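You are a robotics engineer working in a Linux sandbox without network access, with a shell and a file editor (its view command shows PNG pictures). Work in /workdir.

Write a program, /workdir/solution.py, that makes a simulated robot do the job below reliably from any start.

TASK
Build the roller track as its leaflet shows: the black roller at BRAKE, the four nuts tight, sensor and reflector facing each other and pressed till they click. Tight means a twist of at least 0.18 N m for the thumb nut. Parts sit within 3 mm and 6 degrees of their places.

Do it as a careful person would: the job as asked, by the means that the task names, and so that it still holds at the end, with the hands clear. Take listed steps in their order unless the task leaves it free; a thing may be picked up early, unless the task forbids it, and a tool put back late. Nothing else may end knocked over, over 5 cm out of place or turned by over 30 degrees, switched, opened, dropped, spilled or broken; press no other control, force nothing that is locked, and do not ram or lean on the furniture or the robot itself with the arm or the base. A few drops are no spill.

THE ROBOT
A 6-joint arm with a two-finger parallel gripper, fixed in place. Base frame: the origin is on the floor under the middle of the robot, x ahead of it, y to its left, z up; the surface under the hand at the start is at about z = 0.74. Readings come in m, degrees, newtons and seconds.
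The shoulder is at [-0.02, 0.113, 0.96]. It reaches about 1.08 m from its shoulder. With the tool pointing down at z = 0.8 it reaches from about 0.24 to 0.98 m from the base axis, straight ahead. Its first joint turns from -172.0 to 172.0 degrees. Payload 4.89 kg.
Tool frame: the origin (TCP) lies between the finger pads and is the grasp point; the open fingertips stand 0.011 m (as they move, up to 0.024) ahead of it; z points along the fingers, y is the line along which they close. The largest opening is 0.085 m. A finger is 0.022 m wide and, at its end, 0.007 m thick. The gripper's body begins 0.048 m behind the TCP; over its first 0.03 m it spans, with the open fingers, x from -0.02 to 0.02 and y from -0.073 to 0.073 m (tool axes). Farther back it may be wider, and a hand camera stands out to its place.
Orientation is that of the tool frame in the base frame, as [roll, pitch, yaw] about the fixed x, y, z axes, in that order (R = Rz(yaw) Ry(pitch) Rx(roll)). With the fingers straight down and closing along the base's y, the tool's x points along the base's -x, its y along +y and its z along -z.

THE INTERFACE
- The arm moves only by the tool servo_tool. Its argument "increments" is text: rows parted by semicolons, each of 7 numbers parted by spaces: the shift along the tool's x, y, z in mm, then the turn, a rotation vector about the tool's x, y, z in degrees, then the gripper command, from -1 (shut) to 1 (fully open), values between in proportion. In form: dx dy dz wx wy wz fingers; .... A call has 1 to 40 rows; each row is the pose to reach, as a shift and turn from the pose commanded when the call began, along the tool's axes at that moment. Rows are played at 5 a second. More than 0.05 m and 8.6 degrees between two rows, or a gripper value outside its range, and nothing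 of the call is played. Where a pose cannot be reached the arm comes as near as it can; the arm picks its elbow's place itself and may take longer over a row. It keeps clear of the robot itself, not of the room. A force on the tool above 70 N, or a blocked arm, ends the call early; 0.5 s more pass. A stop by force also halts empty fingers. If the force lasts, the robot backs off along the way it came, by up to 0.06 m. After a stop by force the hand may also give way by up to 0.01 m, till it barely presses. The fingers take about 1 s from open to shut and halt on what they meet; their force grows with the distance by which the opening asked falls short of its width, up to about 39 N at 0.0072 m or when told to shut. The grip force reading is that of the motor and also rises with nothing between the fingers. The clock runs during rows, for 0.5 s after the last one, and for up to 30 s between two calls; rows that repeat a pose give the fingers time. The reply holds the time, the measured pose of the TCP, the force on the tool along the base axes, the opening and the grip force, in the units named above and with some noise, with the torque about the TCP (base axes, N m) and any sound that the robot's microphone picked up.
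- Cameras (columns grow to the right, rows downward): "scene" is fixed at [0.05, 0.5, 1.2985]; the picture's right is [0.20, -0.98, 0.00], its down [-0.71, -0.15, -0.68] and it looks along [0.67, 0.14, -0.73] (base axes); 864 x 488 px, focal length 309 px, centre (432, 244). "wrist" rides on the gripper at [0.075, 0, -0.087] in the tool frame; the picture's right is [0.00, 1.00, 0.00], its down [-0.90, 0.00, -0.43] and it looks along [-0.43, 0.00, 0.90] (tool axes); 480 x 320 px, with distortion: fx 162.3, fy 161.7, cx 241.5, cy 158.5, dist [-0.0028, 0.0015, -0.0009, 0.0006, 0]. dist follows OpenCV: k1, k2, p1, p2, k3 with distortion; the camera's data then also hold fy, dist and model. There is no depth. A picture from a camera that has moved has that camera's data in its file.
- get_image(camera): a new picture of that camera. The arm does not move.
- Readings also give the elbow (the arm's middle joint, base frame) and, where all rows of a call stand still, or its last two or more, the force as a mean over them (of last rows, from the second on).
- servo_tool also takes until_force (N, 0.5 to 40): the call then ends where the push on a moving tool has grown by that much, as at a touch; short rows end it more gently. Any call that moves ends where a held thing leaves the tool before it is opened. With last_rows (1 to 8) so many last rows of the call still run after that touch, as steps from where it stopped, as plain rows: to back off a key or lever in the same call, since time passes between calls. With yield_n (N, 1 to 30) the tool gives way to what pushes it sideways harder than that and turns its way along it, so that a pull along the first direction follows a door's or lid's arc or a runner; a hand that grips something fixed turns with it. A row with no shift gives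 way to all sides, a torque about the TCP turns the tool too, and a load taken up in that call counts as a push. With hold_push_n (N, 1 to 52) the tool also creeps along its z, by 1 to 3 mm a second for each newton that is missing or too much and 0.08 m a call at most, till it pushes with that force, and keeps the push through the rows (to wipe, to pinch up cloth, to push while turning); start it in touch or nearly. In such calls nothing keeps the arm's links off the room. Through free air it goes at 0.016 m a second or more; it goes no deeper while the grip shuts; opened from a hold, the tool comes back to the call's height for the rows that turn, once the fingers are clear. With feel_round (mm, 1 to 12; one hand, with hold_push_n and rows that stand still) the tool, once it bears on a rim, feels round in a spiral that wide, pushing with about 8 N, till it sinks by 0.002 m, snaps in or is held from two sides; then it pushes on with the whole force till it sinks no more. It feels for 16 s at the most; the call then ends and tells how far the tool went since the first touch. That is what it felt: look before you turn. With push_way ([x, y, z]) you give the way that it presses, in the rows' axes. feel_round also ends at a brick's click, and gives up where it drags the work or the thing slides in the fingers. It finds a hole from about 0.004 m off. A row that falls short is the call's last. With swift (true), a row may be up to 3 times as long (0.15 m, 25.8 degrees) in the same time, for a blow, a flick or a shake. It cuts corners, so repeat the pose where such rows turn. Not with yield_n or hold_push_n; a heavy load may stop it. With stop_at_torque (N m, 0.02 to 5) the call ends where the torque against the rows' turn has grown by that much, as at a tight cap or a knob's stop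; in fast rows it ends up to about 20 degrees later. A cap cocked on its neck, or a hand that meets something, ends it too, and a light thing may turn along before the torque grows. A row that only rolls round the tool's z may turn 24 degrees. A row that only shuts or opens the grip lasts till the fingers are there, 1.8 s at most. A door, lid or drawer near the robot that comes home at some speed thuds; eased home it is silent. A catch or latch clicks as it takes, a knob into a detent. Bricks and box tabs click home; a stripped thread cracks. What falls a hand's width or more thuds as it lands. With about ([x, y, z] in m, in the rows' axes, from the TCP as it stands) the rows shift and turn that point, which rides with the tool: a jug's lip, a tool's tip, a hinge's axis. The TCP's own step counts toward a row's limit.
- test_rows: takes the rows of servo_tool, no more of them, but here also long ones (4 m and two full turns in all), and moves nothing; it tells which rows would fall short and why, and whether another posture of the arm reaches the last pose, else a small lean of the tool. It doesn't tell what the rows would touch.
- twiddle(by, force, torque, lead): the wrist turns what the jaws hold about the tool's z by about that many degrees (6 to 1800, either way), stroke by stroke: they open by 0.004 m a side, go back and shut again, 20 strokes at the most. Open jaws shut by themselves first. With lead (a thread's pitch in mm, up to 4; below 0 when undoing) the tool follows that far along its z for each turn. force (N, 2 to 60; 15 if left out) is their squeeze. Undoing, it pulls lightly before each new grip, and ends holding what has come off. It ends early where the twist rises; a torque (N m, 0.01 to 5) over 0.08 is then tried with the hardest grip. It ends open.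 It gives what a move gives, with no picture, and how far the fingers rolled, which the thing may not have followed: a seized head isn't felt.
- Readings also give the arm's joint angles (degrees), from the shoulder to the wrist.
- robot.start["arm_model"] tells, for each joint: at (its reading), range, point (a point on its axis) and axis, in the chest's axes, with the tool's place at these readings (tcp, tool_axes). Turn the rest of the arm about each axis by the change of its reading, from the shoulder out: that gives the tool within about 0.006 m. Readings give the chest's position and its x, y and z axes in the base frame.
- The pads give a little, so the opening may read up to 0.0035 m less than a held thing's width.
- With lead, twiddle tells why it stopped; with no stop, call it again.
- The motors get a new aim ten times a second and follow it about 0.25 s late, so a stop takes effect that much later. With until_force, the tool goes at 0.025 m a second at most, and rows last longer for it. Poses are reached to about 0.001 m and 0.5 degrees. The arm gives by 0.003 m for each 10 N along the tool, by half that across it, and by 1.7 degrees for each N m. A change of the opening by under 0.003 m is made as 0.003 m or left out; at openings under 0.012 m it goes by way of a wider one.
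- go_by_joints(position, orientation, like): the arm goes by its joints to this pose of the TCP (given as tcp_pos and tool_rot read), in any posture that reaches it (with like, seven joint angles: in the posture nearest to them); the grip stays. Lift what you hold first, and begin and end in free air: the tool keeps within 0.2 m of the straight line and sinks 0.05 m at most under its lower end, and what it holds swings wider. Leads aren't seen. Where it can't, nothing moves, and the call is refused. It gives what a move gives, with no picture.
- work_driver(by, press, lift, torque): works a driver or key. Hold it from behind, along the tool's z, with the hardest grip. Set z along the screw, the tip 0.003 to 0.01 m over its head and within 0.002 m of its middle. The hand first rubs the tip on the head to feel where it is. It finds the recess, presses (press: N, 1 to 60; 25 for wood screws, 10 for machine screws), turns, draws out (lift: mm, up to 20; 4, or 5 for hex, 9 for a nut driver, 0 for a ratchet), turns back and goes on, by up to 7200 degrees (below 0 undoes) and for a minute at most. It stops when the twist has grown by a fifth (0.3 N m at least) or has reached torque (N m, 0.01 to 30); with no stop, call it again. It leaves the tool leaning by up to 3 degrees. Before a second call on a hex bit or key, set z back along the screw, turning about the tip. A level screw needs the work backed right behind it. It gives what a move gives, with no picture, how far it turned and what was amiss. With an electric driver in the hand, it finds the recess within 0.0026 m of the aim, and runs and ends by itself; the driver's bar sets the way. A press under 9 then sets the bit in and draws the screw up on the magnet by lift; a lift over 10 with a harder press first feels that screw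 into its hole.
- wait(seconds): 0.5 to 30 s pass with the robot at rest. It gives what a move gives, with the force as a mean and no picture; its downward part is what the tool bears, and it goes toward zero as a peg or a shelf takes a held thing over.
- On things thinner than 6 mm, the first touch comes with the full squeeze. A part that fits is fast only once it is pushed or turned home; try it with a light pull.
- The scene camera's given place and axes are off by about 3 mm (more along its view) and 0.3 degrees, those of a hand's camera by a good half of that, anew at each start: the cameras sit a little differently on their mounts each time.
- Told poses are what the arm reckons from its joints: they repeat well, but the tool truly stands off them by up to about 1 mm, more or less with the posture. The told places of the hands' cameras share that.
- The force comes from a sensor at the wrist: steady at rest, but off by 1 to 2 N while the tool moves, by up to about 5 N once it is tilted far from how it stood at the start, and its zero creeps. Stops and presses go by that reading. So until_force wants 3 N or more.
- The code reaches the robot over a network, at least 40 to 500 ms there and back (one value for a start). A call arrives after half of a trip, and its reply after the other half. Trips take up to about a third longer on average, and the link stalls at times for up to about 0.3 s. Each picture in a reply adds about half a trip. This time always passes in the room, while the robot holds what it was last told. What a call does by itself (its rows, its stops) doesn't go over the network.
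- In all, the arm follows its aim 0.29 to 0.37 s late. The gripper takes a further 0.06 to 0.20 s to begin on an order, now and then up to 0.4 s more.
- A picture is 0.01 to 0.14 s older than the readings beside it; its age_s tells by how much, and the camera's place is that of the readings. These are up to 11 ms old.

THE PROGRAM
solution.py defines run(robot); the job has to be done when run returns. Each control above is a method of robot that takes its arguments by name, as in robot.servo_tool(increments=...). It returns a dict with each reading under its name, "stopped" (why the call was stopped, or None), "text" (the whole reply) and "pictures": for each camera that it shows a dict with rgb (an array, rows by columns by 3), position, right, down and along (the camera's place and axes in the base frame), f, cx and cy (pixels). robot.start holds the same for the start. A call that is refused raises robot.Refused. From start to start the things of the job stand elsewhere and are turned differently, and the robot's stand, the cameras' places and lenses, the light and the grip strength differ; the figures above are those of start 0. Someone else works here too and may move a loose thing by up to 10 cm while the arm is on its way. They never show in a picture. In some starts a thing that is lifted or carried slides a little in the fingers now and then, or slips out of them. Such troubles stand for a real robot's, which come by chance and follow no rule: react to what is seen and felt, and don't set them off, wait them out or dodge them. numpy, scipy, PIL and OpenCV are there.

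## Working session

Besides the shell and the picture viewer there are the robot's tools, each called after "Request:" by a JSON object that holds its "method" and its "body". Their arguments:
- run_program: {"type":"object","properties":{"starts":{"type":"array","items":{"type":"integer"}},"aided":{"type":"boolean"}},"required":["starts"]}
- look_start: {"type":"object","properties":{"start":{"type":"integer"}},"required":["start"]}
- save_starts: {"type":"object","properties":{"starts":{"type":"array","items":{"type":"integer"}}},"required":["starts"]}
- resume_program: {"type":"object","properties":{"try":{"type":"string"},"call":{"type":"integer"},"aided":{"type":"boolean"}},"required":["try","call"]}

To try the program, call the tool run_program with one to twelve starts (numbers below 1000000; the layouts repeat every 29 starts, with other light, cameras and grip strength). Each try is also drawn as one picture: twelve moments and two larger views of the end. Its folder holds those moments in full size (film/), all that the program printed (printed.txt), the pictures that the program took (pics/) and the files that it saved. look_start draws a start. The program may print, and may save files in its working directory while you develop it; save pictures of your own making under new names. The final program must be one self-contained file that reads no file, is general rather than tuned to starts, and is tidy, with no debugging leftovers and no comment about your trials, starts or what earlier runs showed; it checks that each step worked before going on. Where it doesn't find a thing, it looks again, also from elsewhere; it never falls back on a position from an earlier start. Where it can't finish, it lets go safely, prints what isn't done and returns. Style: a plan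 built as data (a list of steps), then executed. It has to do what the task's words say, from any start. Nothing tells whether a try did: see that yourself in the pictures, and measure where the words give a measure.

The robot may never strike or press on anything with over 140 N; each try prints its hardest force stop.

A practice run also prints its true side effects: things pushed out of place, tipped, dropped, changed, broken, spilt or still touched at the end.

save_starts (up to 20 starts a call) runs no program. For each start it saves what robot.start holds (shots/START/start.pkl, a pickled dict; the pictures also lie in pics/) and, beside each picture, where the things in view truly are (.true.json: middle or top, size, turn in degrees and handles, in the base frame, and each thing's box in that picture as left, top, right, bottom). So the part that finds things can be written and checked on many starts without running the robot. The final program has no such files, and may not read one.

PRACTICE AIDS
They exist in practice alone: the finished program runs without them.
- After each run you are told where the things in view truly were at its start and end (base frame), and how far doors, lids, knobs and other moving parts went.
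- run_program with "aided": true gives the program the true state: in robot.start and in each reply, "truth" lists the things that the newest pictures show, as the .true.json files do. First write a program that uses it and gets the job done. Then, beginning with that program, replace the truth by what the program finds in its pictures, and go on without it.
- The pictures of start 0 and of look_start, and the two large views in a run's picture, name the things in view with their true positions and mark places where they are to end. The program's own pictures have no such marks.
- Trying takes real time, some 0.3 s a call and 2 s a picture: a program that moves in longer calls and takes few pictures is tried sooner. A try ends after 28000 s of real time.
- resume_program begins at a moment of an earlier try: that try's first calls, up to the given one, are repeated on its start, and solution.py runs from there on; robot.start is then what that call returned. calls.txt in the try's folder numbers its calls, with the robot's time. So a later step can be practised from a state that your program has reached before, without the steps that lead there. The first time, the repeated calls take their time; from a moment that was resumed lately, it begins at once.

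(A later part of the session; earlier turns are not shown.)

```bash
cd /workdir/dev; for s in 42 49; do ls -la --time-style=full-iso ../runs/025_start$s | head -8; ls -la ../runs/025_start$s/.link; tail -4 ../runs/025_start$s/log.txt | cut -c1-150; done; for s in 37 43 44 51; do stat -c '%y %n' ../runs/025_start$s/log.txt ../runs/025_start$s/v002.pkl; done; nproc; free -g; df -h /workdir | tail -1
```

```text
total 19284
drwxr-xr-x  4 agent agent   4096 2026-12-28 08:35:03.795846429 +0000 .
drwxr-xr-x 87 agent agent   4096 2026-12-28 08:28:59.487833114 +0000 ..
drwxr-xr-x  2 agent agent  12288 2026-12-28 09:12:08.903927755 +0000 .link
-rw-r--r--  1 agent agent  19392 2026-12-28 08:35:07.931846580 +0000 log.txt
drwxr-xr-x  2 agent agent   4096 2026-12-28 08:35:03.540112912 +0000 pics
-rw-r--r--  1 agent agent    162 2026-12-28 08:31:24.775838424 +0000 printed.txt
-rw-r--r--  1 agent agent  78001 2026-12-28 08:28:11.234822667 +0000 solution.py
total 1308
drwxr-xr-x 2 agent agent 12288 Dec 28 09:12 .
drwxr-xr-x 4 agent agent  4096 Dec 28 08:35 ..
-rw-r--r-- 1 agent agent  3889 Jan  1  1970 answer0
-rw-r--r-- 1 agent agent  3217 Jan  1  1970 answer1
-rw-r--r-- 1 agent agent  2372 Jan  1  1970 answer10
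-rw-r--r-- 1 agent agent  3291 Jan  1  1970 answer100
-rw-r--r-- 1 agent agent  3219 Jan  1  1970 answer101
-rw-r--r-- 1 agent agent  2372 Jan  1  1970 answer102
-rw-r--r-- 1 agent agent  3223 Jan  1  1970 answer103
-rw-r--r-- 1 agent agent  2372 Jan  1  1970 answer104
-rw-r--r-- 1 agent agent  3227 Jan  1  1970 answer105
-rw-r--r-- 1 agent agent  3225 Jan  1  1970 answer106
-rw-r--r-- 1 agent agent  3223 Jan  1  1970 answer107
-rw-r--r-- 1 agent agent  3293 Jan  1  1970 answer108
-rw-r--r-- 1 agent agent  3221 Jan  1  1970 answer109
-rw-r--r-- 1 agent agent  3295 Jan  1  1970 answer11
-rw-r--r-- 1 agent agent  2368 Jan  1  1970 answer110
-rw-r--r-- 1 agent agent  3222 Jan  1  1970 answer111
-rw-r--r-- 1 agent agent  2371 Jan  1  1970 answer112
-rw-r--r-- 1 agent agent  3221 Jan  1  1970 answer113
-rw-r--r-- 1 agent agent  3225 Jan  1  1970 answer114
-rw-r--r-- 1 agent agent  3225 Jan  1  1970 answer115
-rw-r--r-- 1 agent agent  3251 Jan  1  1970 answer116
-rw-r--r-- 1 agent agent  3291 Jan  1  1970 answer117
-rw-r--r-- 1 agent agent  3221 Jan  1  1970 answer118
-rw-r--r-- 1 agent agent  2372 Jan  1  1970 answer119
-rw-r--r-- 1 agent agent  2372 Jan  1  1970 answer12
-rw-r--r-- 1 agent agent  3221 Jan  1  1970 answer120
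-rw-r--r-- 1 agent agent  2372 Jan  1  1970 answer121
-rw-r--r-- 1 agent agent  3223 Jan  1  1970 answer122
-rw-r--r-- 1 agent agent  3221 Jan  1  1970 answer123
-rw-r--r-- 1 agent agent  3215 Jan  1  1970 answer124
-rw-r--r-- 1 agent agent  3287 Jan  1  1970 answer125
-rw-r--r-- 1 agent agent  3225 Jan  1  1970 answer126
-rw-r--r-- 1 agent agent  2372 Jan  1  1970 answer127
-rw-r--r-- 1 agent agent  3229 Jan  1  1970 answer128
-rw-r--r-- 1 agent agent  2372 Jan  1  1970 answer129
-rw-r--r-- 1 agent agent  3279 Jan  1  1970 answer13
-rw-r--r-- 1 agent agent  3224 Jan  1  1970 answer130
-rw-r--r-- 1 agent agent  3223 Jan  1  1970 answer131
-rw-r--r-- 1 agent agent  3227 Jan  1  1970 answer132
-rw-r--r-- 1 agent agent  3249 Jan  1  1970 answer133
-rw-r--r-- 1 agent agent  3285 Jan  1  1970 answer134
-rw-r--r-- 1 agent agent  3219 Jan  1  1970 answer135
-rw-r--r-- 1 agent agent  2372 Jan  1  1970 answer136
-rw-r--r-- 1 agent agent  3287 Jan  1  1970 answer137
-rw-r--r-- 1 agent agent  2372 Jan  1  1970 answer138
-rw-r--r-- 1 agent agent  3221 Jan  1  1970 answer139
-rw-r--r-- 1 agent agent  2372 Jan  1  1970 answer14
-rw-r--r-- 1 agent agent  2372 Jan  1  1970 answer140
-rw-r--r-- 1 agent agent  3221 Jan  1  1970 answer141
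-rw-r--r-- 1 agent agent  3215 Jan  1  1970 answer142
-rw-r--r-- 1 agent agent  3221 Jan  1  1970 answer143
-rw-r--r-- 1 agent agent  3289 Jan  1  1970 answer144
-rw-r--r-- 1 agent agent  3225 Jan  1  1970 answer145
-rw-r--r-- 1 agent agent  2372 Jan  1  1970 answer146
-rw-r--r-- 1 agent agent  3225 Jan  1  1970 answer147
-rw-r--r-- 1 agent agent  2372 Jan  1  1970 answer148
-rw-r--r-- 1 agent agent  3229 Jan  1  1970 answer149
-rw-r--r-- 1 agent agent  3281 Jan  1  1970 answer15
-rw-r--r-- 1 agent agent  3224 Jan  1  1970 answer150
-rw-r--r-- 1 agent agent  3221 Jan  1  1970 answer151
-rw-r--r-- 1 agent agent  3682 Jan  1  1970 answer152
-rw-r--r-- 1 agent agent  3673 Jan  1  1970 answer153
-rw-r--r-- 1 agent agent  3285 Jan  1  1970 answer154
-rw-r--r-- 1 agent agent  3225 Jan  1  1970 answer155
-rw-r--r-- 1 agent agent  2372 Jan  1  1970 answer156
-rw-r--r-- 1 agent agent  3221 Jan  1  1970 answer157
-rw-r--r-- 1 agent agent  2372 Jan  1  1970 answer158
-rw-r--r-- 1 agent agent  3215 Jan  1  1970 answer159
-rw-r--r-- 1 agent agent  2372 Jan  1  1970 answer16
-rw-r--r-- 1 agent agent  3211 Jan  1  1970 answer160
-rw-r--r-- 1 agent agent  3291 Jan  1  1970 answer17
-rw-r--r-- 1 agent agent  2372 Jan  1  1970 answer18
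-rw-r--r-- 1 agent agent  3289 Jan  1  1970 answer19
-rw-r--r-- 1 agent agent  2372 Jan  1  1970 answer2
-rw-r--r-- 1 agent agent  2372 Jan  1  1970 answer20
-rw-r--r-- 1 agent agent  3213 Jan  1  1970 answer21
-rw-r--r-- 1 agent agent  2372 Jan  1  1970 answer22
-rw-r--r-- 1 agent agent  3213 Jan  1  1970 answer23
-rw-r--r-- 1 agent agent  3209 Jan  1  1970 answer24
-rw-r--r-- 1 agent agent  3215 Jan  1  1970 answer25
-rw-r--r-- 1 agent agent  3285 Jan  1  1970 answer26
-rw-r--r-- 1 agent agent  3219 Jan  1  1970 answer27
-rw-r--r-- 1 agent agent  2372 Jan  1  1970 answer28
-rw-r--r-- 1 agent agent  3217 Jan  1  1970 answer29
-rw-r--r-- 1 agent agent  3227 Jan  1  1970 answer3
-rw-r--r-- 1 agent agent  2372 Jan  1  1970 answer30
-rw-r--r-- 1 agent agent  3215 Jan  1  1970 answer31
-rw-r--r-- 1 agent agent  3219 Jan  1  1970 answer32
-rw-r--r-- 1 agent agent  3221 Jan  1  1970 answer33
-rw-r--r-- 1 agent agent  3674 Jan  1  1970 answer34
-rw-r--r-- 1 agent agent  3665 Jan  1  1970 answer35
-rw-r--r-- 1 agent agent  3283 Jan  1  1970 answer36
-rw-r--r-- 1 agent agent  3215 Jan  1  1970 answer37
-rw-r--r-- 1 agent agent  2372 Jan  1  1970 answer38
-rw-r--r-- 1 agent agent  3223 Jan  1  1970 answer39
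-rw-r--r-- 1 agent agent  2372 Jan  1  1970 answer4
-rw-r--r-- 1 agent agent  2372 Jan  1  1970 answer40
-rw-r--r-- 1 agent agent  3223 Jan  1  1970 answer41
-rw-r--r-- 1 agent agent  3217 Jan  1  1970 answer42
-rw-r--r-- 1 agent agent  3215 Jan  1  1970 answer43
-rw-r--r-- 1 agent agent  3295 Jan  1  1970 answer44
-rw-r--r-- 1 agent agent  3218 Jan  1  1970 answer45
-rw-r--r-- 1 agent agent  2372 Jan  1  1970 answer46
-rw-r--r-- 1 agent agent  3220 Jan  1  1970 answer47
-rw-r--r-- 1 agent agent  2371 Jan  1  1970 answer48
-rw-r--r-- 1 agent agent  3223 Jan  1  1970 answer49
-rw-r--r-- 1 agent agent  3295 Jan  1  1970 answer5
-rw-r--r-- 1 agent agent  3222 Jan  1  1970 answer50
-rw-r--r-- 1 agent agent  3214 Jan  1  1970 answer51
-rw-r--r-- 1 agent agent  3672 Jan  1  1970 answer52
-rw-r--r-- 1 agent agent  3667 Jan  1  1970 answer53
-rw-r--r-- 1 agent agent  3285 Jan  1  1970 answer54
-rw-r--r-- 1 agent agent  3219 Jan  1  1970 answer55
-rw-r--r-- 1 agent agent  2372 Jan  1  1970 answer56
-rw-r--r-- 1 agent agent  3219 Jan  1  1970 answer57
-rw-r--r-- 1 agent agent  2372 Jan  1  1970 answer58
-rw-r--r-- 1 agent agent  3221 Jan  1  1970 answer59
-rw-r--r-- 1 agent agent  2372 Jan  1  1970 answer6
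-rw-r--r-- 1 agent agent  3219 Jan  1  1970 answer60
-rw-r--r-- 1 agent agent  3219 Jan  1  1970 answer61
-rw-r--r-- 1 agent agent  3291 Jan  1  1970 answer62
-rw-r--r-- 1 agent agent  3496 Jan  1  1970 answer63
-rw-r--r-- 1 agent agent  3290 Jan  1  1970 answer64
-rw-r--r-- 1 agent agent  3294 Jan  1  1970 answer65
-rw-r--r-- 1 agent agent  3220 Jan  1  1970 answer66
-rw-r--r-- 1 agent agent  3296 Jan  1  1970 answer67
-rw-r--r-- 1 agent agent  2371 Jan  1  1970 answer68
-rw-r--r-- 1 agent agent  3288 Jan  1  1970 answer69
-rw-r--r-- 1 agent agent  3281 Jan  1  1970 answer7
-rw-r--r-- 1 agent agent  2371 Jan  1  1970 answer70
-rw-r--r-- 1 agent agent  3218 Jan  1  1970 answer71
-rw-r--r-- 1 agent agent  2371 Jan  1  1970 answer72
-rw-r--r-- 1 agent agent  3222 Jan  1  1970 answer73
-rw-r--r-- 1 agent agent  3220 Jan  1  1970 answer74
-rw-r--r-- 1 agent agent  3218 Jan  1  1970 answer75
-rw-r--r-- 1 agent agent  3288 Jan  1  1970 answer76
-rw-r--r-- 1 agent agent  3497 Jan  1  1970 answer77
-rw-r--r-- 1 agent agent  3289 Jan  1  1970 answer78
-rw-r--r-- 1 agent agent  3299 Jan  1  1970 answer79
-rw-r--r-- 1 agent agent  2372 Jan  1  1970 answer8
-rw-r--r-- 1 agent agent  3227 Jan  1  1970 answer80
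-rw-r--r-- 1 agent agent  3289 Jan  1  1970 answer81
-rw-r--r-- 1 agent agent  2372 Jan  1  1970 answer82
-rw-r--r-- 1 agent agent  3291 Jan  1  1970 answer83
-rw-r--r-- 1 agent agent  2372 Jan  1  1970 answer84
-rw-r--r-- 1 agent agent  3221 Jan  1  1970 answer85
-rw-r--r-- 1 agent agent  2372 Jan  1  1970 answer86
-rw-r--r-- 1 agent agent  3221 Jan  1  1970 answer87
-rw-r--r-- 1 agent agent  3223 Jan  1  1970 answer88
-rw-r--r-- 1 agent agent  3225 Jan  1  1970 answer89
-rw-r--r-- 1 agent agent  3285 Jan  1  1970 answer9
-rw-r--r-- 1 agent agent  3287 Jan  1  1970 answer90
-rw-r--r-- 1 agent agent  3230 Jan  1  1970 answer91
-rw-r--r-- 1 agent agent  2371 Jan  1  1970 answer92
-rw-r--r-- 1 agent agent  3223 Jan  1  1970 answer93
-rw-r--r-- 1 agent agent  2370 Jan  1  1970 answer94
-rw-r--r-- 1 agent agent  3221 Jan  1  1970 answer95
-rw-r--r-- 1 agent agent  3224 Jan  1  1970 answer96
-rw-r--r-- 1 agent agent  3225 Jan  1  1970 answer97
-rw-r--r-- 1 agent agent  3670 Jan  1  1970 answer98
-rw-r--r-- 1 agent agent  3235 Jan  1  1970 answer99
-rw-r--r-- 1 agent agent   616 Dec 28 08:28 call1
-rw-r--r-- 1 agent agent    65 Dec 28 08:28 call10
-rw-r--r-- 1 agent agent   107 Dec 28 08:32 call100
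-rw-r--r-- 1 agent agent   494 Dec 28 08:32 call101
-rw-r--r-- 1 agent agent    65 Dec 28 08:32 call102
-rw-r--r-- 1 agent agent   679 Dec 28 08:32 call103
-rw-r--r-- 1 agent agent    65 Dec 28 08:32 call104
-rw-r--r-- 1 agent agent   250 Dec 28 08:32 call105
-rw-r--r-- 1 agent agent   549 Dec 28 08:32 call106
-rw-r--r-- 1 agent agent   405 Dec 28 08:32 call107
-rw-r--r-- 1 agent agent   107 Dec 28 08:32 call108
-rw-r--r-- 1 agent agent   446 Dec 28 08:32 call109
-rw-r--r-- 1 agent agent   893 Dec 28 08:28 call11
-rw-r--r-- 1 agent agent    65 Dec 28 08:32 call110
-rw-r--r-- 1 agent agent   897 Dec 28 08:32 call111
-rw-r--r-- 1 agent agent    65 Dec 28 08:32 call112
-rw-r--r-- 1 agent agent   255 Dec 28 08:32 call113
-rw-r--r-- 1 agent agent   201 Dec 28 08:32 call114
-rw-r--r-- 1 agent agent   157 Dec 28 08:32 call115
-rw-r--r-- 1 agent agent   890 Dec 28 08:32 call116
-rw-r--r-- 1 agent agent   107 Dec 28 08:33 call117
-rw-r--r-- 1 agent agent   498 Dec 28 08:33 call118
-rw-r--r-- 1 agent agent    65 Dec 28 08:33 call119
-rw-r--r-- 1 agent agent    65 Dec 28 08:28 call12
-rw-r--r-- 1 agent agent   903 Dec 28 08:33 call120
-rw-r--r-- 1 agent agent    65 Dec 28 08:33 call121
-rw-r--r-- 1 agent agent   254 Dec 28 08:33 call122
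-rw-r--r-- 1 agent agent   539 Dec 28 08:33 call123
-rw-r--r-- 1 agent agent   405 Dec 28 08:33 call124
-rw-r--r-- 1 agent agent   107 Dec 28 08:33 call125
-rw-r--r-- 1 agent agent   454 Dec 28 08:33 call126
-rw-r--r-- 1 agent agent    65 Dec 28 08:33 call127
-rw-r--r-- 1 agent agent   944 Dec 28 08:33 call128
-rw-r--r-- 1 agent agent    65 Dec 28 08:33 call129
-rw-r--r-- 1 agent agent   743 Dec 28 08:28 call13
-rw-r--r-- 1 agent agent   251 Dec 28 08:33 call130
-rw-r--r-- 1 agent agent   204 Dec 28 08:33 call131
-rw-r--r-- 1 agent agent   159 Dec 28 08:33 call132
-rw-r--r-- 1 agent agent   907 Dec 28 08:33 call133
-rw-r--r-- 1 agent agent   107 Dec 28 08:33 call134
-rw-r--r-- 1 agent agent   485 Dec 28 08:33 call135
-rw-r--r-- 1 agent agent    65 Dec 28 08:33 call136
-rw-r--r-- 1 agent agent   299 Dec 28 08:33 call137
-rw-r--r-- 1 agent agent    65 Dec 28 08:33 call138
-rw-r--r-- 1 agent agent  1119 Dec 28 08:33 call139
-rw-r--r-- 1 agent agent    65 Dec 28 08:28 call14
-rw-r--r-- 1 agent agent    65 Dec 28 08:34 call140
-rw-r--r-- 1 agent agent   254 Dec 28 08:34 call141
-rw-r--r-- 1 agent agent   569 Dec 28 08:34 call142
-rw-r--r-- 1 agent agent   452 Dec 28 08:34 call143
-rw-r--r-- 1 agent agent   107 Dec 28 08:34 call144
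-rw-r--r-- 1 agent agent   470 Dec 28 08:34 call145
-rw-r--r-- 1 agent agent    65 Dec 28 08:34 call146
-rw-r--r-- 1 agent agent  1383 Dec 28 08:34 call147
-rw-r--r-- 1 agent agent    65 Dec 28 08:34 call148
-rw-r--r-- 1 agent agent   201 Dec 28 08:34 call149
-rw-r--r-- 1 agent agent   925 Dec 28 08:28 call15
-rw-r--r-- 1 agent agent   201 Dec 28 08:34 call150
-rw-r--r-- 1 agent agent   155 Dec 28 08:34 call151
-rw-r--r-- 1 agent agent   827 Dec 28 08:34 call152
-rw-r--r-- 1 agent agent   219 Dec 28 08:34 call153
-rw-r--r-- 1 agent agent   107 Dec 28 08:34 call154
-rw-r--r-- 1 agent agent   498 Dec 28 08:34 call155
-rw-r--r-- 1 agent agent    65 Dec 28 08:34 call156
-rw-r--r-- 1 agent agent  1270 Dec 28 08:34 call157
-rw-r--r-- 1 agent agent    65 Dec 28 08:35 call158
-rw-r--r-- 1 agent agent   254 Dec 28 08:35 call159
-rw-r--r-- 1 agent agent    65 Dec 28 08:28 call16
-rw-r--r-- 1 agent agent   922 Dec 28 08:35 call160
-rw-r--r-- 1 agent agent   676 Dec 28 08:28 call17
-rw-r--r-- 1 agent agent    65 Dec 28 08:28 call18
-rw-r--r-- 1 agent agent   703 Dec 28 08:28 call19
-rw-r--r-- 1 agent agent    65 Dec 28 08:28 call2
-rw-r--r-- 1 agent agent    65 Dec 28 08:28 call20
-rw-r--r-- 1 agent agent  1367 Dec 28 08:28 call21
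-rw-r--r-- 1 agent agent    65 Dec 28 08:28 call22
-rw-r--r-- 1 agent agent   250 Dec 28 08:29 call23
-rw-r--r-- 1 agent agent   559 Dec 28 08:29 call24
-rw-r--r-- 1 agent agent   412 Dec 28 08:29 call25
-rw-r--r-- 1 agent agent   107 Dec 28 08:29 call26
-rw-r--r-- 1 agent agent   438 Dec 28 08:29 call27
-rw-r--r-- 1 agent agent    65 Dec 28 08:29 call28
-rw-r--r-- 1 agent agent   778 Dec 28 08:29 call29
-rw-r--r-- 1 agent agent   354 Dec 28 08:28 call3
-rw-r--r-- 1 agent agent    65 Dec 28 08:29 call30
-rw-r--r-- 1 agent agent   243 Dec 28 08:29 call31
-rw-r--r-- 1 agent agent   207 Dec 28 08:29 call32
-rw-r--r-- 1 agent agent   157 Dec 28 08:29 call33
-rw-r--r-- 1 agent agent   890 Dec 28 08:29 call34
-rw-r--r-- 1 agent agent   216 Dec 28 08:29 call35
-rw-r--r-- 1 agent agent   107 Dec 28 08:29 call36
-rw-r--r-- 1 agent agent   490 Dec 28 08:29 call37
-rw-r--r-- 1 agent agent    65 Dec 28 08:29 call38
-rw-r--r-- 1 agent agent   916 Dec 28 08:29 call39
-rw-r--r-- 1 agent agent    65 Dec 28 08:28 call4
-rw-r--r-- 1 agent agent    65 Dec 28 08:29 call40
-rw-r--r-- 1 agent agent   250 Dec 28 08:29 call41
-rw-r--r-- 1 agent agent   569 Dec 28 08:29 call42
-rw-r--r-- 1 agent agent   405 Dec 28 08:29 call43
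-rw-r--r-- 1 agent agent   107 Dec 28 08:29 call44
-rw-r--r-- 1 agent agent   446 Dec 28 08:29 call45
-rw-r--r-- 1 agent agent    65 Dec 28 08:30 call46
-rw-r--r-- 1 agent agent  1009 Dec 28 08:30 call47
-rw-r--r-- 1 agent agent    65 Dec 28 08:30 call48
-rw-r--r-- 1 agent agent   255 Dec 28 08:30 call49
-rw-r--r-- 1 agent agent   344 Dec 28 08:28 call5
-rw-r--r-- 1 agent agent   204 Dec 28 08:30 call50
-rw-r--r-- 1 agent agent   157 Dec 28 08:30 call51
-rw-r--r-- 1 agent agent   890 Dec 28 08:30 call52
-rw-r--r-- 1 agent agent   216 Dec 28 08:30 call53
-rw-r--r-- 1 agent agent   107 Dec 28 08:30 call54
-rw-r--r-- 1 agent agent   495 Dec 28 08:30 call55
< truncated lines 286-949 >
...08:44 call247
-rw-r--r-- 1 agent agent    65 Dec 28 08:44 call248
-rw-r--r-- 1 agent agent   107 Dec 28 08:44 call249
-rw-r--r-- 1 agent agent   106 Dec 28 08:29 call25
-rw-r--r-- 1 agent agent   302 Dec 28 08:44 call250
-rw-r--r-- 1 agent agent   157 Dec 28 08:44 call251
-rw-r--r-- 1 agent agent   712 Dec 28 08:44 call252
-rw-r--r-- 1 agent agent    96 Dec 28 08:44 call253
-rw-r--r-- 1 agent agent    96 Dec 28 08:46 call254
-rw-r--r-- 1 agent agent   106 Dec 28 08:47 call255
-rw-r--r-- 1 agent agent   484 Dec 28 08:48 call256
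-rw-r--r-- 1 agent agent    65 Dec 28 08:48 call257
-rw-r--r-- 1 agent agent  1223 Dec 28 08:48 call258
-rw-r--r-- 1 agent agent    65 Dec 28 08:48 call259
-rw-r--r-- 1 agent agent   495 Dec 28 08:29 call26
-rw-r--r-- 1 agent agent   832 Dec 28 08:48 call260
-rw-r--r-- 1 agent agent    65 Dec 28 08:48 call261
-rw-r--r-- 1 agent agent  1210 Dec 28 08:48 call262
-rw-r--r-- 1 agent agent    65 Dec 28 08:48 call263
-rw-r--r-- 1 agent agent  1517 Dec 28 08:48 call264
-rw-r--r-- 1 agent agent    65 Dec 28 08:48 call265
-rw-r--r-- 1 agent agent   250 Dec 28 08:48 call266
-rw-r--r-- 1 agent agent   559 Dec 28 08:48 call267
-rw-r--r-- 1 agent agent   452 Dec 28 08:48 call268
-rw-r--r-- 1 agent agent   107 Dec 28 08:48 call269
-rw-r--r-- 1 agent agent   345 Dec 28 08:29 call27
-rw-r--r-- 1 agent agent   446 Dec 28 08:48 call270
-rw-r--r-- 1 agent agent    65 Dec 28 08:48 call271
-rw-r--r-- 1 agent agent   898 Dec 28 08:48 call272
-rw-r--r-- 1 agent agent    65 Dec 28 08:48 call273
-rw-r--r-- 1 agent agent   247 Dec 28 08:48 call274
-rw-r--r-- 1 agent agent   201 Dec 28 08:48 call275
-rw-r--r-- 1 agent agent   155 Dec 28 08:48 call276
-rw-r--r-- 1 agent agent   506 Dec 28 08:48 call277
-rw-r--r-- 1 agent agent   222 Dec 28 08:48 call278
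-rw-r--r-- 1 agent agent    95 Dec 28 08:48 call279
-rw-r--r-- 1 agent agent    65 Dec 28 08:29 call28
-rw-r--r-- 1 agent agent   106 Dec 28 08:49 call280
-rw-r--r-- 1 agent agent   486 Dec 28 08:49 call281
-rw-r--r-- 1 agent agent    65 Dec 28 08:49 call282
-rw-r--r-- 1 agent agent   963 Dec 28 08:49 call283
-rw-r--r-- 1 agent agent    65 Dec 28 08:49 call284
-rw-r--r-- 1 agent agent   107 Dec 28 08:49 call285
-rw-r--r-- 1 agent agent   302 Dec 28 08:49 call286
-rw-r--r-- 1 agent agent   157 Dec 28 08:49 call287
-rw-r--r-- 1 agent agent   760 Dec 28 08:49 call288
-rw-r--r-- 1 agent agent    96 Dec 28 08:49 call289
-rw-r--r-- 1 agent agent   762 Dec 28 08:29 call29
-rw-r--r-- 1 agent agent    96 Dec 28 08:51 call290
-rw-r--r-- 1 agent agent   106 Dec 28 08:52 call291
-rw-r--r-- 1 agent agent   475 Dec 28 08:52 call292
-rw-r--r-- 1 agent agent    65 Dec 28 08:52 call293
-rw-r--r-- 1 agent agent   823 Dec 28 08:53 call294
-rw-r--r-- 1 agent agent    65 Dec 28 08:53 call295
-rw-r--r-- 1 agent agent  1726 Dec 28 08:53 call296
-rw-r--r-- 1 agent agent    65 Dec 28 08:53 call297
-rw-r--r-- 1 agent agent  1455 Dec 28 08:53 call298
-rw-r--r-- 1 agent agent    65 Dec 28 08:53 call299
-rw-r--r-- 1 agent agent   750 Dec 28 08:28 call3
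-rw-r--r-- 1 agent agent    65 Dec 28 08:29 call30
-rw-r--r-- 1 agent agent   246 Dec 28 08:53 call300
-rw-r--r-- 1 agent agent   539 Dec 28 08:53 call301
-rw-r--r-- 1 agent agent   460 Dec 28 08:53 call302
-rw-r--r-- 1 agent agent   107 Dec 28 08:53 call303
-rw-r--r-- 1 agent agent   442 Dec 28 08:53 call304
-rw-r--r-- 1 agent agent    65 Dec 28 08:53 call305
-rw-r--r-- 1 agent agent   986 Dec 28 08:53 call306
-rw-r--r-- 1 agent agent    65 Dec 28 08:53 call307
-rw-r--r-- 1 agent agent   204 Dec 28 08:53 call308
-rw-r--r-- 1 agent agent   198 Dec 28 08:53 call309
-rw-r--r-- 1 agent agent   257 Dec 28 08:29 call31
-rw-r--r-- 1 agent agent   155 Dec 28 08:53 call310
-rw-r--r-- 1 agent agent   544 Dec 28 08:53 call311
-rw-r--r-- 1 agent agent   222 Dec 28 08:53 call312
-rw-r--r-- 1 agent agent    95 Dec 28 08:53 call313
-rw-r--r-- 1 agent agent   106 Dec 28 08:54 call314
-rw-r--r-- 1 agent agent   485 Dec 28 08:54 call315
-rw-r--r-- 1 agent agent    65 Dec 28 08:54 call316
-rw-r--r-- 1 agent agent  1193 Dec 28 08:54 call317
-rw-r--r-- 1 agent agent    65 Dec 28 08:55 call318
-rw-r--r-- 1 agent agent   107 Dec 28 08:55 call319
-rw-r--r-- 1 agent agent   569 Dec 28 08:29 call32
-rw-r--r-- 1 agent agent   292 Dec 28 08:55 call320
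-rw-r--r-- 1 agent agent   155 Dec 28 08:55 call321
-rw-r--r-- 1 agent agent   732 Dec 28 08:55 call322
-rw-r--r-- 1 agent agent    96 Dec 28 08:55 call323
-rw-r--r-- 1 agent agent    96 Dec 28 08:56 call324
-rw-r--r-- 1 agent agent   106 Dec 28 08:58 call325
-rw-r--r-- 1 agent agent   475 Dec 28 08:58 call326
-rw-r--r-- 1 agent agent    65 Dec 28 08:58 call327
-rw-r--r-- 1 agent agent  1100 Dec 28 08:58 call328
-rw-r--r-- 1 agent agent    65 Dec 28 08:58 call329
-rw-r--r-- 1 agent agent   436 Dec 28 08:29 call33
-rw-r--r-- 1 agent agent   155 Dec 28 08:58 call330
-rw-r--r-- 1 agent agent    65 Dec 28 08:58 call331
-rw-r--r-- 1 agent agent   891 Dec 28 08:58 call332
-rw-r--r-- 1 agent agent    65 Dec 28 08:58 call333
-rw-r--r-- 1 agent agent   758 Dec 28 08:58 call334
-rw-r--r-- 1 agent agent    65 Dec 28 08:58 call335
-rw-r--r-- 1 agent agent   242 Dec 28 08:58 call336
-rw-r--r-- 1 agent agent   539 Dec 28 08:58 call337
-rw-r--r-- 1 agent agent   398 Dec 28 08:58 call338
-rw-r--r-- 1 agent agent   107 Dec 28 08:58 call339
-rw-r--r-- 1 agent agent   107 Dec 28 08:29 call34
-rw-r--r-- 1 agent agent   446 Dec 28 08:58 call340
-rw-r--r-- 1 agent agent    65 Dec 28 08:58 call341
-rw-r--r-- 1 agent agent  1412 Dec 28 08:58 call342
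-rw-r--r-- 1 agent agent    65 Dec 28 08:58 call343
-rw-r--r-- 1 agent agent   243 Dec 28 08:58 call344
-rw-r--r-- 1 agent agent   204 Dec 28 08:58 call345
-rw-r--r-- 1 agent agent   155 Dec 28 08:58 call346
-rw-r--r-- 1 agent agent   967 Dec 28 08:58 call347
-rw-r--r-- 1 agent agent   219 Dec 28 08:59 call348
-rw-r--r-- 1 agent agent   107 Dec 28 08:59 call349
-rw-r--r-- 1 agent agent   454 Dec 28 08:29 call35
-rw-r--r-- 1 agent agent   497 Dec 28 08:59 call350
-rw-r--r-- 1 agent agent    65 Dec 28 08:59 call351
-rw-r--r-- 1 agent agent   753 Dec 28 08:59 call352
-rw-r--r-- 1 agent agent    65 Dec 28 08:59 call353
-rw-r--r-- 1 agent agent  1258 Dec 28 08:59 call354
-rw-r--r-- 1 agent agent    65 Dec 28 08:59 call355
-rw-r--r-- 1 agent agent   931 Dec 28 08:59 call356
-rw-r--r-- 1 agent agent    65 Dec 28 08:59 call357
-rw-r--r-- 1 agent agent  1060 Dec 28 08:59 call358
-rw-r--r-- 1 agent agent    65 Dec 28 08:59 call359
-rw-r--r-- 1 agent agent    65 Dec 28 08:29 call36
-rw-r--r-- 1 agent agent   252 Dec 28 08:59 call360
-rw-r--r-- 1 agent agent   502 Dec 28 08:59 call361
-rw-r--r-- 1 agent agent   460 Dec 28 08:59 call362
-rw-r--r-- 1 agent agent   107 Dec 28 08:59 call363
-rw-r--r-- 1 agent agent   451 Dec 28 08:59 call364
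-rw-r--r-- 1 agent agent    65 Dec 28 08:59 call365
-rw-r--r-- 1 agent agent  1451 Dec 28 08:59 call366
-rw-r--r-- 1 agent agent    65 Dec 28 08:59 call367
-rw-r--r-- 1 agent agent   243 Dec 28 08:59 call368
-rw-r--r-- 1 agent agent  1061 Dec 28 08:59 call369
-rw-r--r-- 1 agent agent   666 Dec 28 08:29 call37
-rw-r--r-- 1 agent agent   504 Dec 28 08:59 call370
-rw-r--r-- 1 agent agent   107 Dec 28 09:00 call371
-rw-r--r-- 1 agent agent   482 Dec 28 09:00 call372
-rw-r--r-- 1 agent agent  1417 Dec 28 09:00 call373
-rw-r--r-- 1 agent agent    65 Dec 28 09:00 call374
-rw-r--r-- 1 agent agent  1650 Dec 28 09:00 call375
-rw-r--r-- 1 agent agent    65 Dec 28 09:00 call376
-rw-r--r-- 1 agent agent   826 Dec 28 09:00 call377
-rw-r--r-- 1 agent agent    65 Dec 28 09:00 call378
-rw-r--r-- 1 agent agent   254 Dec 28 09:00 call379
-rw-r--r-- 1 agent agent    65 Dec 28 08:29 call38
-rw-r--r-- 1 agent agent   559 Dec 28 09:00 call380
-rw-r--r-- 1 agent agent   412 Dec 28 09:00 call381
-rw-r--r-- 1 agent agent   107 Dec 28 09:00 call382
-rw-r--r-- 1 agent agent   452 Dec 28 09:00 call383
-rw-r--r-- 1 agent agent    65 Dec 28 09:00 call384
-rw-r--r-- 1 agent agent  1422 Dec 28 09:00 call385
-rw-r--r-- 1 agent agent    65 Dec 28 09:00 call386
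-rw-r--r-- 1 agent agent   251 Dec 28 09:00 call387
-rw-r--r-- 1 agent agent   207 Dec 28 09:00 call388
-rw-r--r-- 1 agent agent   151 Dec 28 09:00 call389
-rw-r--r-- 1 agent agent   251 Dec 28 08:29 call39
-rw-r--r-- 1 agent agent   746 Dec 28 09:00 call390
-rw-r--r-- 1 agent agent   107 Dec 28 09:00 call391
-rw-r--r-- 1 agent agent   501 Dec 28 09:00 call392
-rw-r--r-- 1 agent agent    65 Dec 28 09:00 call393
-rw-r--r-- 1 agent agent  1687 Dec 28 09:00 call394
-rw-r--r-- 1 agent agent    65 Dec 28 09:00 call395
-rw-r--r-- 1 agent agent   107 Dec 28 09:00 call396
-rw-r--r-- 1 agent agent   297 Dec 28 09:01 call397
-rw-r--r-- 1 agent agent   153 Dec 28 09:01 call398
-rw-r--r-- 1 agent agent   718 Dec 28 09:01 call399
-rw-r--r-- 1 agent agent    65 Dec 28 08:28 call4
-rw-r--r-- 1 agent agent   201 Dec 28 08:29 call40
-rw-r--r-- 1 agent agent   316 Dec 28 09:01 call400
-rw-r--r-- 1 agent agent   239 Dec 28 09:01 call401
-rw-r--r-- 1 agent agent   239 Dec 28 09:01 call402
-rw-r--r-- 1 agent agent   239 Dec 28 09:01 call403
-rw-r--r-- 1 agent agent   239 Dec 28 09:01 call404
-rw-r--r-- 1 agent agent   239 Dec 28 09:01 call405
-rw-r--r-- 1 agent agent   239 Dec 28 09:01 call406
-rw-r--r-- 1 agent agent   239 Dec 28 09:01 call407
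-rw-r--r-- 1 agent agent   239 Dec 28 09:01 call408
-rw-r--r-- 1 agent agent   298 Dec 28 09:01 call409
-rw-r--r-- 1 agent agent   155 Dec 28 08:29 call41
-rw-r--r-- 1 agent agent   199 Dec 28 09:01 call410
-rw-r--r-- 1 agent agent   107 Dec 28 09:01 call411
-rw-r--r-- 1 agent agent   539 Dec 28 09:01 call412
-rw-r--r-- 1 agent agent    65 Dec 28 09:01 call413
-rw-r--r-- 1 agent agent   714 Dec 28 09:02 call414
-rw-r--r-- 1 agent agent    65 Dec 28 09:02 call415
-rw-r--r-- 1 agent agent   898 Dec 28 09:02 call416
-rw-r--r-- 1 agent agent    65 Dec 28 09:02 call417
-rw-r--r-- 1 agent agent  1700 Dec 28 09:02 call418
-rw-r--r-- 1 agent agent    65 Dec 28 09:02 call419
-rw-r--r-- 1 agent agent   843 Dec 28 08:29 call42
-rw-r--r-- 1 agent agent  1027 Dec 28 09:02 call420
-rw-r--r-- 1 agent agent    65 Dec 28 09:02 call421
-rw-r--r-- 1 agent agent   901 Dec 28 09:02 call422
-rw-r--r-- 1 agent agent    65 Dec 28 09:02 call423
-rw-r--r-- 1 agent agent   253 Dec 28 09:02 call424
-rw-r--r-- 1 agent agent   520 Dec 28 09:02 call425
-rw-r--r-- 1 agent agent   398 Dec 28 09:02 call426
-rw-r--r-- 1 agent agent   107 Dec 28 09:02 call427
-rw-r--r-- 1 agent agent   435 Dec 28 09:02 call428
-rw-r--r-- 1 agent agent    65 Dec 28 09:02 call429
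-rw-r--r-- 1 agent agent   269 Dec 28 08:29 call43
-rw-r--r-- 1 agent agent  1421 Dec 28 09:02 call430
-rw-r--r-- 1 agent agent   107 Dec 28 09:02 call431
-rw-r--r-- 1 agent agent   107 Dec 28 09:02 call432
-rw-r--r-- 1 agent agent   107 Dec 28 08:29 call44
-rw-r--r-- 1 agent agent   494 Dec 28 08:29 call45
-rw-r--r-- 1 agent agent    65 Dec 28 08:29 call46
-rw-r--r-- 1 agent agent   963 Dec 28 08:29 call47
-rw-r--r-- 1 agent agent    65 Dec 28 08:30 call48
-rw-r--r-- 1 agent agent   254 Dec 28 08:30 call49
-rw-r--r-- 1 agent agent   203 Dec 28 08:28 call5
-rw-r--r-- 1 agent agent   539 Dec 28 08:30 call50
-rw-r--r-- 1 agent agent   419 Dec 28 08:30 call51
-rw-r--r-- 1 agent agent   107 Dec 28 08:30 call52
-rw-r--r-- 1 agent agent   438 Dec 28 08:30 call53
-rw-r--r-- 1 agent agent    65 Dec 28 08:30 call54
-rw-r--r-- 1 agent agent  1049 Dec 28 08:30 call55
-rw-r--r-- 1 agent agent    65 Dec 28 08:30 call56
-rw-r--r-- 1 agent agent   255 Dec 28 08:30 call57
-rw-r--r-- 1 agent agent   207 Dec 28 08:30 call58
-rw-r--r-- 1 agent agent   157 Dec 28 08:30 call59
-rw-r--r-- 1 agent agent    65 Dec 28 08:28 call6
-rw-r--r-- 1 agent agent   859 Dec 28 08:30 call60
-rw-r--r-- 1 agent agent   219 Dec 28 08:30 call61
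-rw-r--r-- 1 agent agent   107 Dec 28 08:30 call62
-rw-r--r-- 1 agent agent   485 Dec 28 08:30 call63
-rw-r--r-- 1 agent agent    65 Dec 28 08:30 call64
-rw-r--r-- 1 agent agent   741 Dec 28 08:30 call65
-rw-r--r-- 1 agent agent    65 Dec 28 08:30 call66
-rw-r--r-- 1 agent agent   254 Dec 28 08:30 call67
-rw-r--r-- 1 agent agent   539 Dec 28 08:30 call68
-rw-r--r-- 1 agent agent   468 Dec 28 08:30 call69
-rw-r--r-- 1 agent agent   918 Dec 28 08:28 call7
-rw-r--r-- 1 agent agent   107 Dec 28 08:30 call70
-rw-r--r-- 1 agent agent   466 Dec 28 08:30 call71
-rw-r--r-- 1 agent agent    65 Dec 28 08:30 call72
-rw-r--r-- 1 agent agent   851 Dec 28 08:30 call73
-rw-r--r-- 1 agent agent    65 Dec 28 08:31 call74
-rw-r--r-- 1 agent agent   255 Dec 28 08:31 call75
-rw-r--r-- 1 agent agent   207 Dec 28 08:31 call76
-rw-r--r-- 1 agent agent   157 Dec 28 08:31 call77
-rw-r--r-- 1 agent agent   924 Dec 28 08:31 call78
-rw-r--r-- 1 agent agent   107 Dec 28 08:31 call79
-rw-r--r-- 1 agent agent    65 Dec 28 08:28 call8
-rw-r--r-- 1 agent agent   482 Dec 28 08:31 call80
-rw-r--r-- 1 agent agent    65 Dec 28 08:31 call81
-rw-r--r-- 1 agent agent   632 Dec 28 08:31 call82
-rw-r--r-- 1 agent agent    65 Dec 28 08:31 call83
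-rw-r--r-- 1 agent agent   250 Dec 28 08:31 call84
-rw-r--r-- 1 agent agent   569 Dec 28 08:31 call85
-rw-r--r-- 1 agent agent   405 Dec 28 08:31 call86
-rw-r--r-- 1 agent agent   107 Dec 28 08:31 call87
-rw-r--r-- 1 agent agent   446 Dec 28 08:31 call88
-rw-r--r-- 1 agent agent    65 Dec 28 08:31 call89
-rw-r--r-- 1 agent agent   703 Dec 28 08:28 call9
-rw-r--r-- 1 agent agent   784 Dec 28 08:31 call90
-rw-r--r-- 1 agent agent    65 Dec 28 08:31 call91
-rw-r--r-- 1 agent agent   243 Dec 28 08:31 call92
-rw-r--r-- 1 agent agent   159 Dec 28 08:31 call93
-rw-r--r-- 1 agent agent   155 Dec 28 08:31 call94
-rw-r--r-- 1 agent agent   890 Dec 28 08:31 call95
-rw-r--r-- 1 agent agent   107 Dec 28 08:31 call96
-rw-r--r-- 1 agent agent   501 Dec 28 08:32 call97
-rw-r--r-- 1 agent agent    65 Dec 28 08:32 call98
-rw-r--r-- 1 agent agent  1008 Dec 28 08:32 call99
-rw-r--r-- 1 agent agent     4 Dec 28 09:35 end
-rw-r--r-- 1 agent agent     5 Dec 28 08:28 pid
-rw-r--r-- 1 agent agent     0 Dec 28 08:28 up
!! TROUBLE stopped in row 3: the held thing left the tool; the commanded pose is now the measured one
 recover
   #431 t1584 servo  1 p [250.32 -148.08 152.57] F [1.4 0.6 1.6] w 0.0 
   #432 t1585 servo  1 p [250.32 -148.08 152.57] F [1.4 0.6 1.8] w 6.0 
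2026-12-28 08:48:31.359875945 +0000 ../runs/025_start37/log.txt
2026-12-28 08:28:14.796186165 +0000 ../runs/025_start37/v002.pkl
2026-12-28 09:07:18.060010745 +0000 ../runs/025_start43/log.txt
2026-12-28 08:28:14.755831479 +0000 ../runs/025_start43/v002.pkl
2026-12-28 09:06:43.127915848 +0000 ../runs/025_start44/log.txt
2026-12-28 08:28:44.843264004 +0000 ../runs/025_start44/v002.pkl
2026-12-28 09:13:20.581696527 +0000 ../runs/025_start51/log.txt
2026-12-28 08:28:46.508722545 +0000 ../runs/025_start51/v002.pkl
2
               total        used        free      shared  buff/cache   available
Mem:               3           0           3           0           0           3
Swap:              0           0           0
/dev/vda        252G  6.3G   75G   8% /
```

```bash
cd /workdir; ls; wc -l src/*; grep -E 'route|held|!!|==' runs/025_start37/log.txt | cut -c1-220 | head -120
```

```text
dev
pics
runs
shots
solution.py
src
start0
  180 src/a_geom.py
  204 src/b_parts.py
  327 src/c_see.py
  106 src/d_arm.py
  131 src/e_bench.py
  511 src/f_job.py
   70 src/z_debug.py
 1529 total
== find the frame
== calibrate the camera
== find the parts
== bring the frame within reach
== lay in the black roller at BRAKE
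 route 0.2s black roller [-320.  -42.   21.] [(0, 2, 0.0), (0, -2, 0.0)]
  held 0.97 0.96 [-0.26 -0.15 0.29 -0.00 -0.12 0.05]
  held 0.92 0.96 [-0.19 -0.13 0.18 0.00 -0.10 0.11]
== lay in the blue roller 1
 route 1.8s blue roller [260.  89.  21.] [(17, -39, 0.0), (17, -9, 0.0)]
  held 0.87 0.87 [-1.86 -0.19 1.43 -0.02 -0.36 -0.03]
  held 0.9 0.88 [-1.64 0.01 1.14 -0.00 -0.15 -0.16]
== lay in the blue roller 2
 route 2.1s blue roller [-261.  -30.   21.] [(15, -6, 0.0), (15, -14, 0.0)]
  held 0.97 0.91 [-0.12 -0.16 0.43 -0.00 -0.06 -0.07]
  held 0.93 0.93 [-0.55 -0.07 0.54 -0.00 0.13 0.03]
== lay in the blue roller 3
 route 1.3s blue roller [319. 100.  21.] [(22, -44, 0.0), (21, -12, 0.0)]
  held 0.82 0.74 [-0.86 -0.19 0.36 -0.00 -0.63 -0.07]
  held 0.8 0.75 [-0.84 -0.19 0.36 -0.00 -0.59 -0.04]
  held 0.8 0.75 [-0.86 -0.19 0.39 -0.00 -0.46 -0.01]
== lay in the blue roller 4
 route 0.7s blue roller [377. 115.  21.] [(41, -45, 0.0), (40, -15, 0.0)]
  held 0.62 0.38 [0.13 -0.19 0.98 -0.00 0.12 -0.15]
  held 0.49 0.36 [0.54 -0.18 -0.19 -0.01 0.89 -0.22]
!! TROUBLE the blue roller sits badly in the fingers
 route 0.7s blue roller [377. 115.  21.] [(41, -46, 0.0), (40, -15, 0.0)]
  held 0.58 0.39 [1.38 -0.17 -0.88 0.01 0.84 0.38]
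  held 0.51 0.36 [0.85 -0.16 -0.39 0.01 0.75 0.23]
!! TROUBLE the blue roller sits badly in the fingers
 route 0.3s blue roller [371. 111.  21.] None
 route 0.3s blue roller [371. 111.  21.] None
 route 2.2s blue roller [-380.  -47.   21.] [(8, 9, 2.5), (15, -20, 2.5)]
  held 0.95 0.91 [-0.51 -0.17 0.43 -0.00 -0.43 -0.01]
  held 0.97 0.94 [-0.82 -0.10 0.28 0.00 0.10 0.09]
== lay in the blue roller 5
 route 2.3s blue roller [-440.  -54.   21.] [(8, 13, 2.5), (15, -23, 2.5)]
  held 0.95 0.92 [0.02 -0.20 -0.14 -0.00 -1.22 0.02]
  held 0.95 0.94 [-0.40 -0.10 -0.51 -0.00 -0.25 0.15]
== lay in the blue roller 6
 route 0.3s blue roller [371. 111.  21.] None
 route 0.3s blue roller [371. 111.  21.] None
 route 0.2s blue roller [370. 115.  21.] None
 route 0.2s blue roller [370. 115.  21.] None
 route 0.4s blue roller [371. 109.  21.] None
 route 0.4s blue roller [371. 109.  21.] None
 route 0.4s blue roller [371. 111.  21.] None
 route 0.4s blue roller [371. 111.  21.] None
 route 0.3s blue roller [370. 115.  21.] None
 route 0.3s blue roller [370. 115.  21.] None
 route 0.4s blue roller [371. 109.  21.] None
 route 0.4s blue roller [371. 109.  21.] None
 route 0.4s blue roller [371. 111.  21.] None
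 route 0.4s blue roller [371. 111.  21.] None
 route 0.3s blue roller [370. 115.  21.] None
 route 0.3s blue roller [370. 115.  21.] None
!! TROUBLE the blue roller can't be got at
 route 0.3s blue roller [372. 111.  21.] None
 route 0.4s blue roller [372. 111.  21.] None
 route 0.4s blue roller [372. 110.  21.] None
 route 0.4s blue roller [372. 110.  21.] None
 route 0.3s blue roller [370. 112.  21.] None
 route 0.3s blue roller [370. 112.  21.] None
 route 0.4s blue roller [371. 110.  21.] None
 route 0.4s blue roller [371. 110.  21.] None
 route 0.4s blue roller [371. 111.  21.] None
 route 0.4s blue roller [371. 111.  21.] None
 route 0.4s blue roller [371. 111.  21.] None
 route 0.4s blue roller [371. 111.  21.] None
 route 0.4s blue roller [371. 110.  21.] None
 route 0.4s blue roller [371. 110.  21.] None
 route 0.4s blue roller [371. 110.  21.] None
 route 0.4s blue roller [371. 110.  21.] None
!! TROUBLE the blue roller can't be got at
 route 0.3s blue roller [371. 111.  21.] None
 route 0.3s blue roller [371. 111.  21.] None
 route 0.4s blue roller [371. 110.  21.] None
 route 0.4s blue roller [371. 110.  21.] None
 route 0.4s blue roller [371. 111.  21.] None
 route 0.4s blue roller [371. 111.  21.] None
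 route 0.3s blue roller [371. 112.  21.] None
 route 0.3s blue roller [371. 112.  21.] None
 route 0.4s blue roller [371. 110.  21.] None
 route 0.4s blue roller [371. 110.  21.] None
 route 0.3s blue roller [371. 111.  21.] None
 route 0.3s blue roller [371. 111.  21.] None
 route 0.3s blue roller [371. 112.  21.] None
 route 0.3s blue roller [371. 112.  21.] None
 route 0.4s blue roller [371. 110.  21.] None
 route 0.4s blue roller [371. 110.  21.] None
!! TROUBLE the blue roller can't be got at
 route 0.4s blue roller [371. 111.  21.] None
 route 0.4s blue roller [371. 111.  21.] None
 route 0.3s blue roller [371. 112.  21.] None
 route 0.3s blue roller [371. 112.  21.] None
 route 0.4s blue roller [371. 111.  21.] None
 route 0.4s blue roller [371. 111.  21.] None
 route 0.3s blue roller [371. 111.  21.] None
 route 0.3s blue roller [371. 111.  21.] None
 route 0.3s blue roller [371. 112.  21.] None
 route 0.3s blue roller [371. 112.  21.] None
 route 0.3s blue roller [371. 111.  21.] None
 route 0.4s blue roller [371. 111.  21.] None
 route 0.3s blue roller [371. 110.  21.] None
 route 0.4s blue roller [371. 110.  21.] None
 route 0.3s blue roller [370. 112.  21.] None
 route 0.3s blue roller [370. 112.  21.] None
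!! TROUBLE the blue roller can't be got at
 route 0.4s blue roller [371. 110.  21.] None
 route 0.4s blue roller [371. 110.  21.] None
 route 0.3s blue roller [371. 110.  21.] None
 route 0.3s blue roller [371. 110.  21.] None
 route 0.4s blue roller [371. 111.  21.] None
 route 0.4s blue roller [371. 111.  21.] None
 route 0.4s blue roller [371. 110.  21.] None
 route 0.4s blue roller [371. 110.  21.] None
 route 0.4s blue roller [371. 111.  21.] None
 route 0.4s blue roller [371. 111.  21.] None
 route 0.4s blue roller [371. 111.  21.] None
 route 0.4s blue roller [371. 111.  21.] None
```

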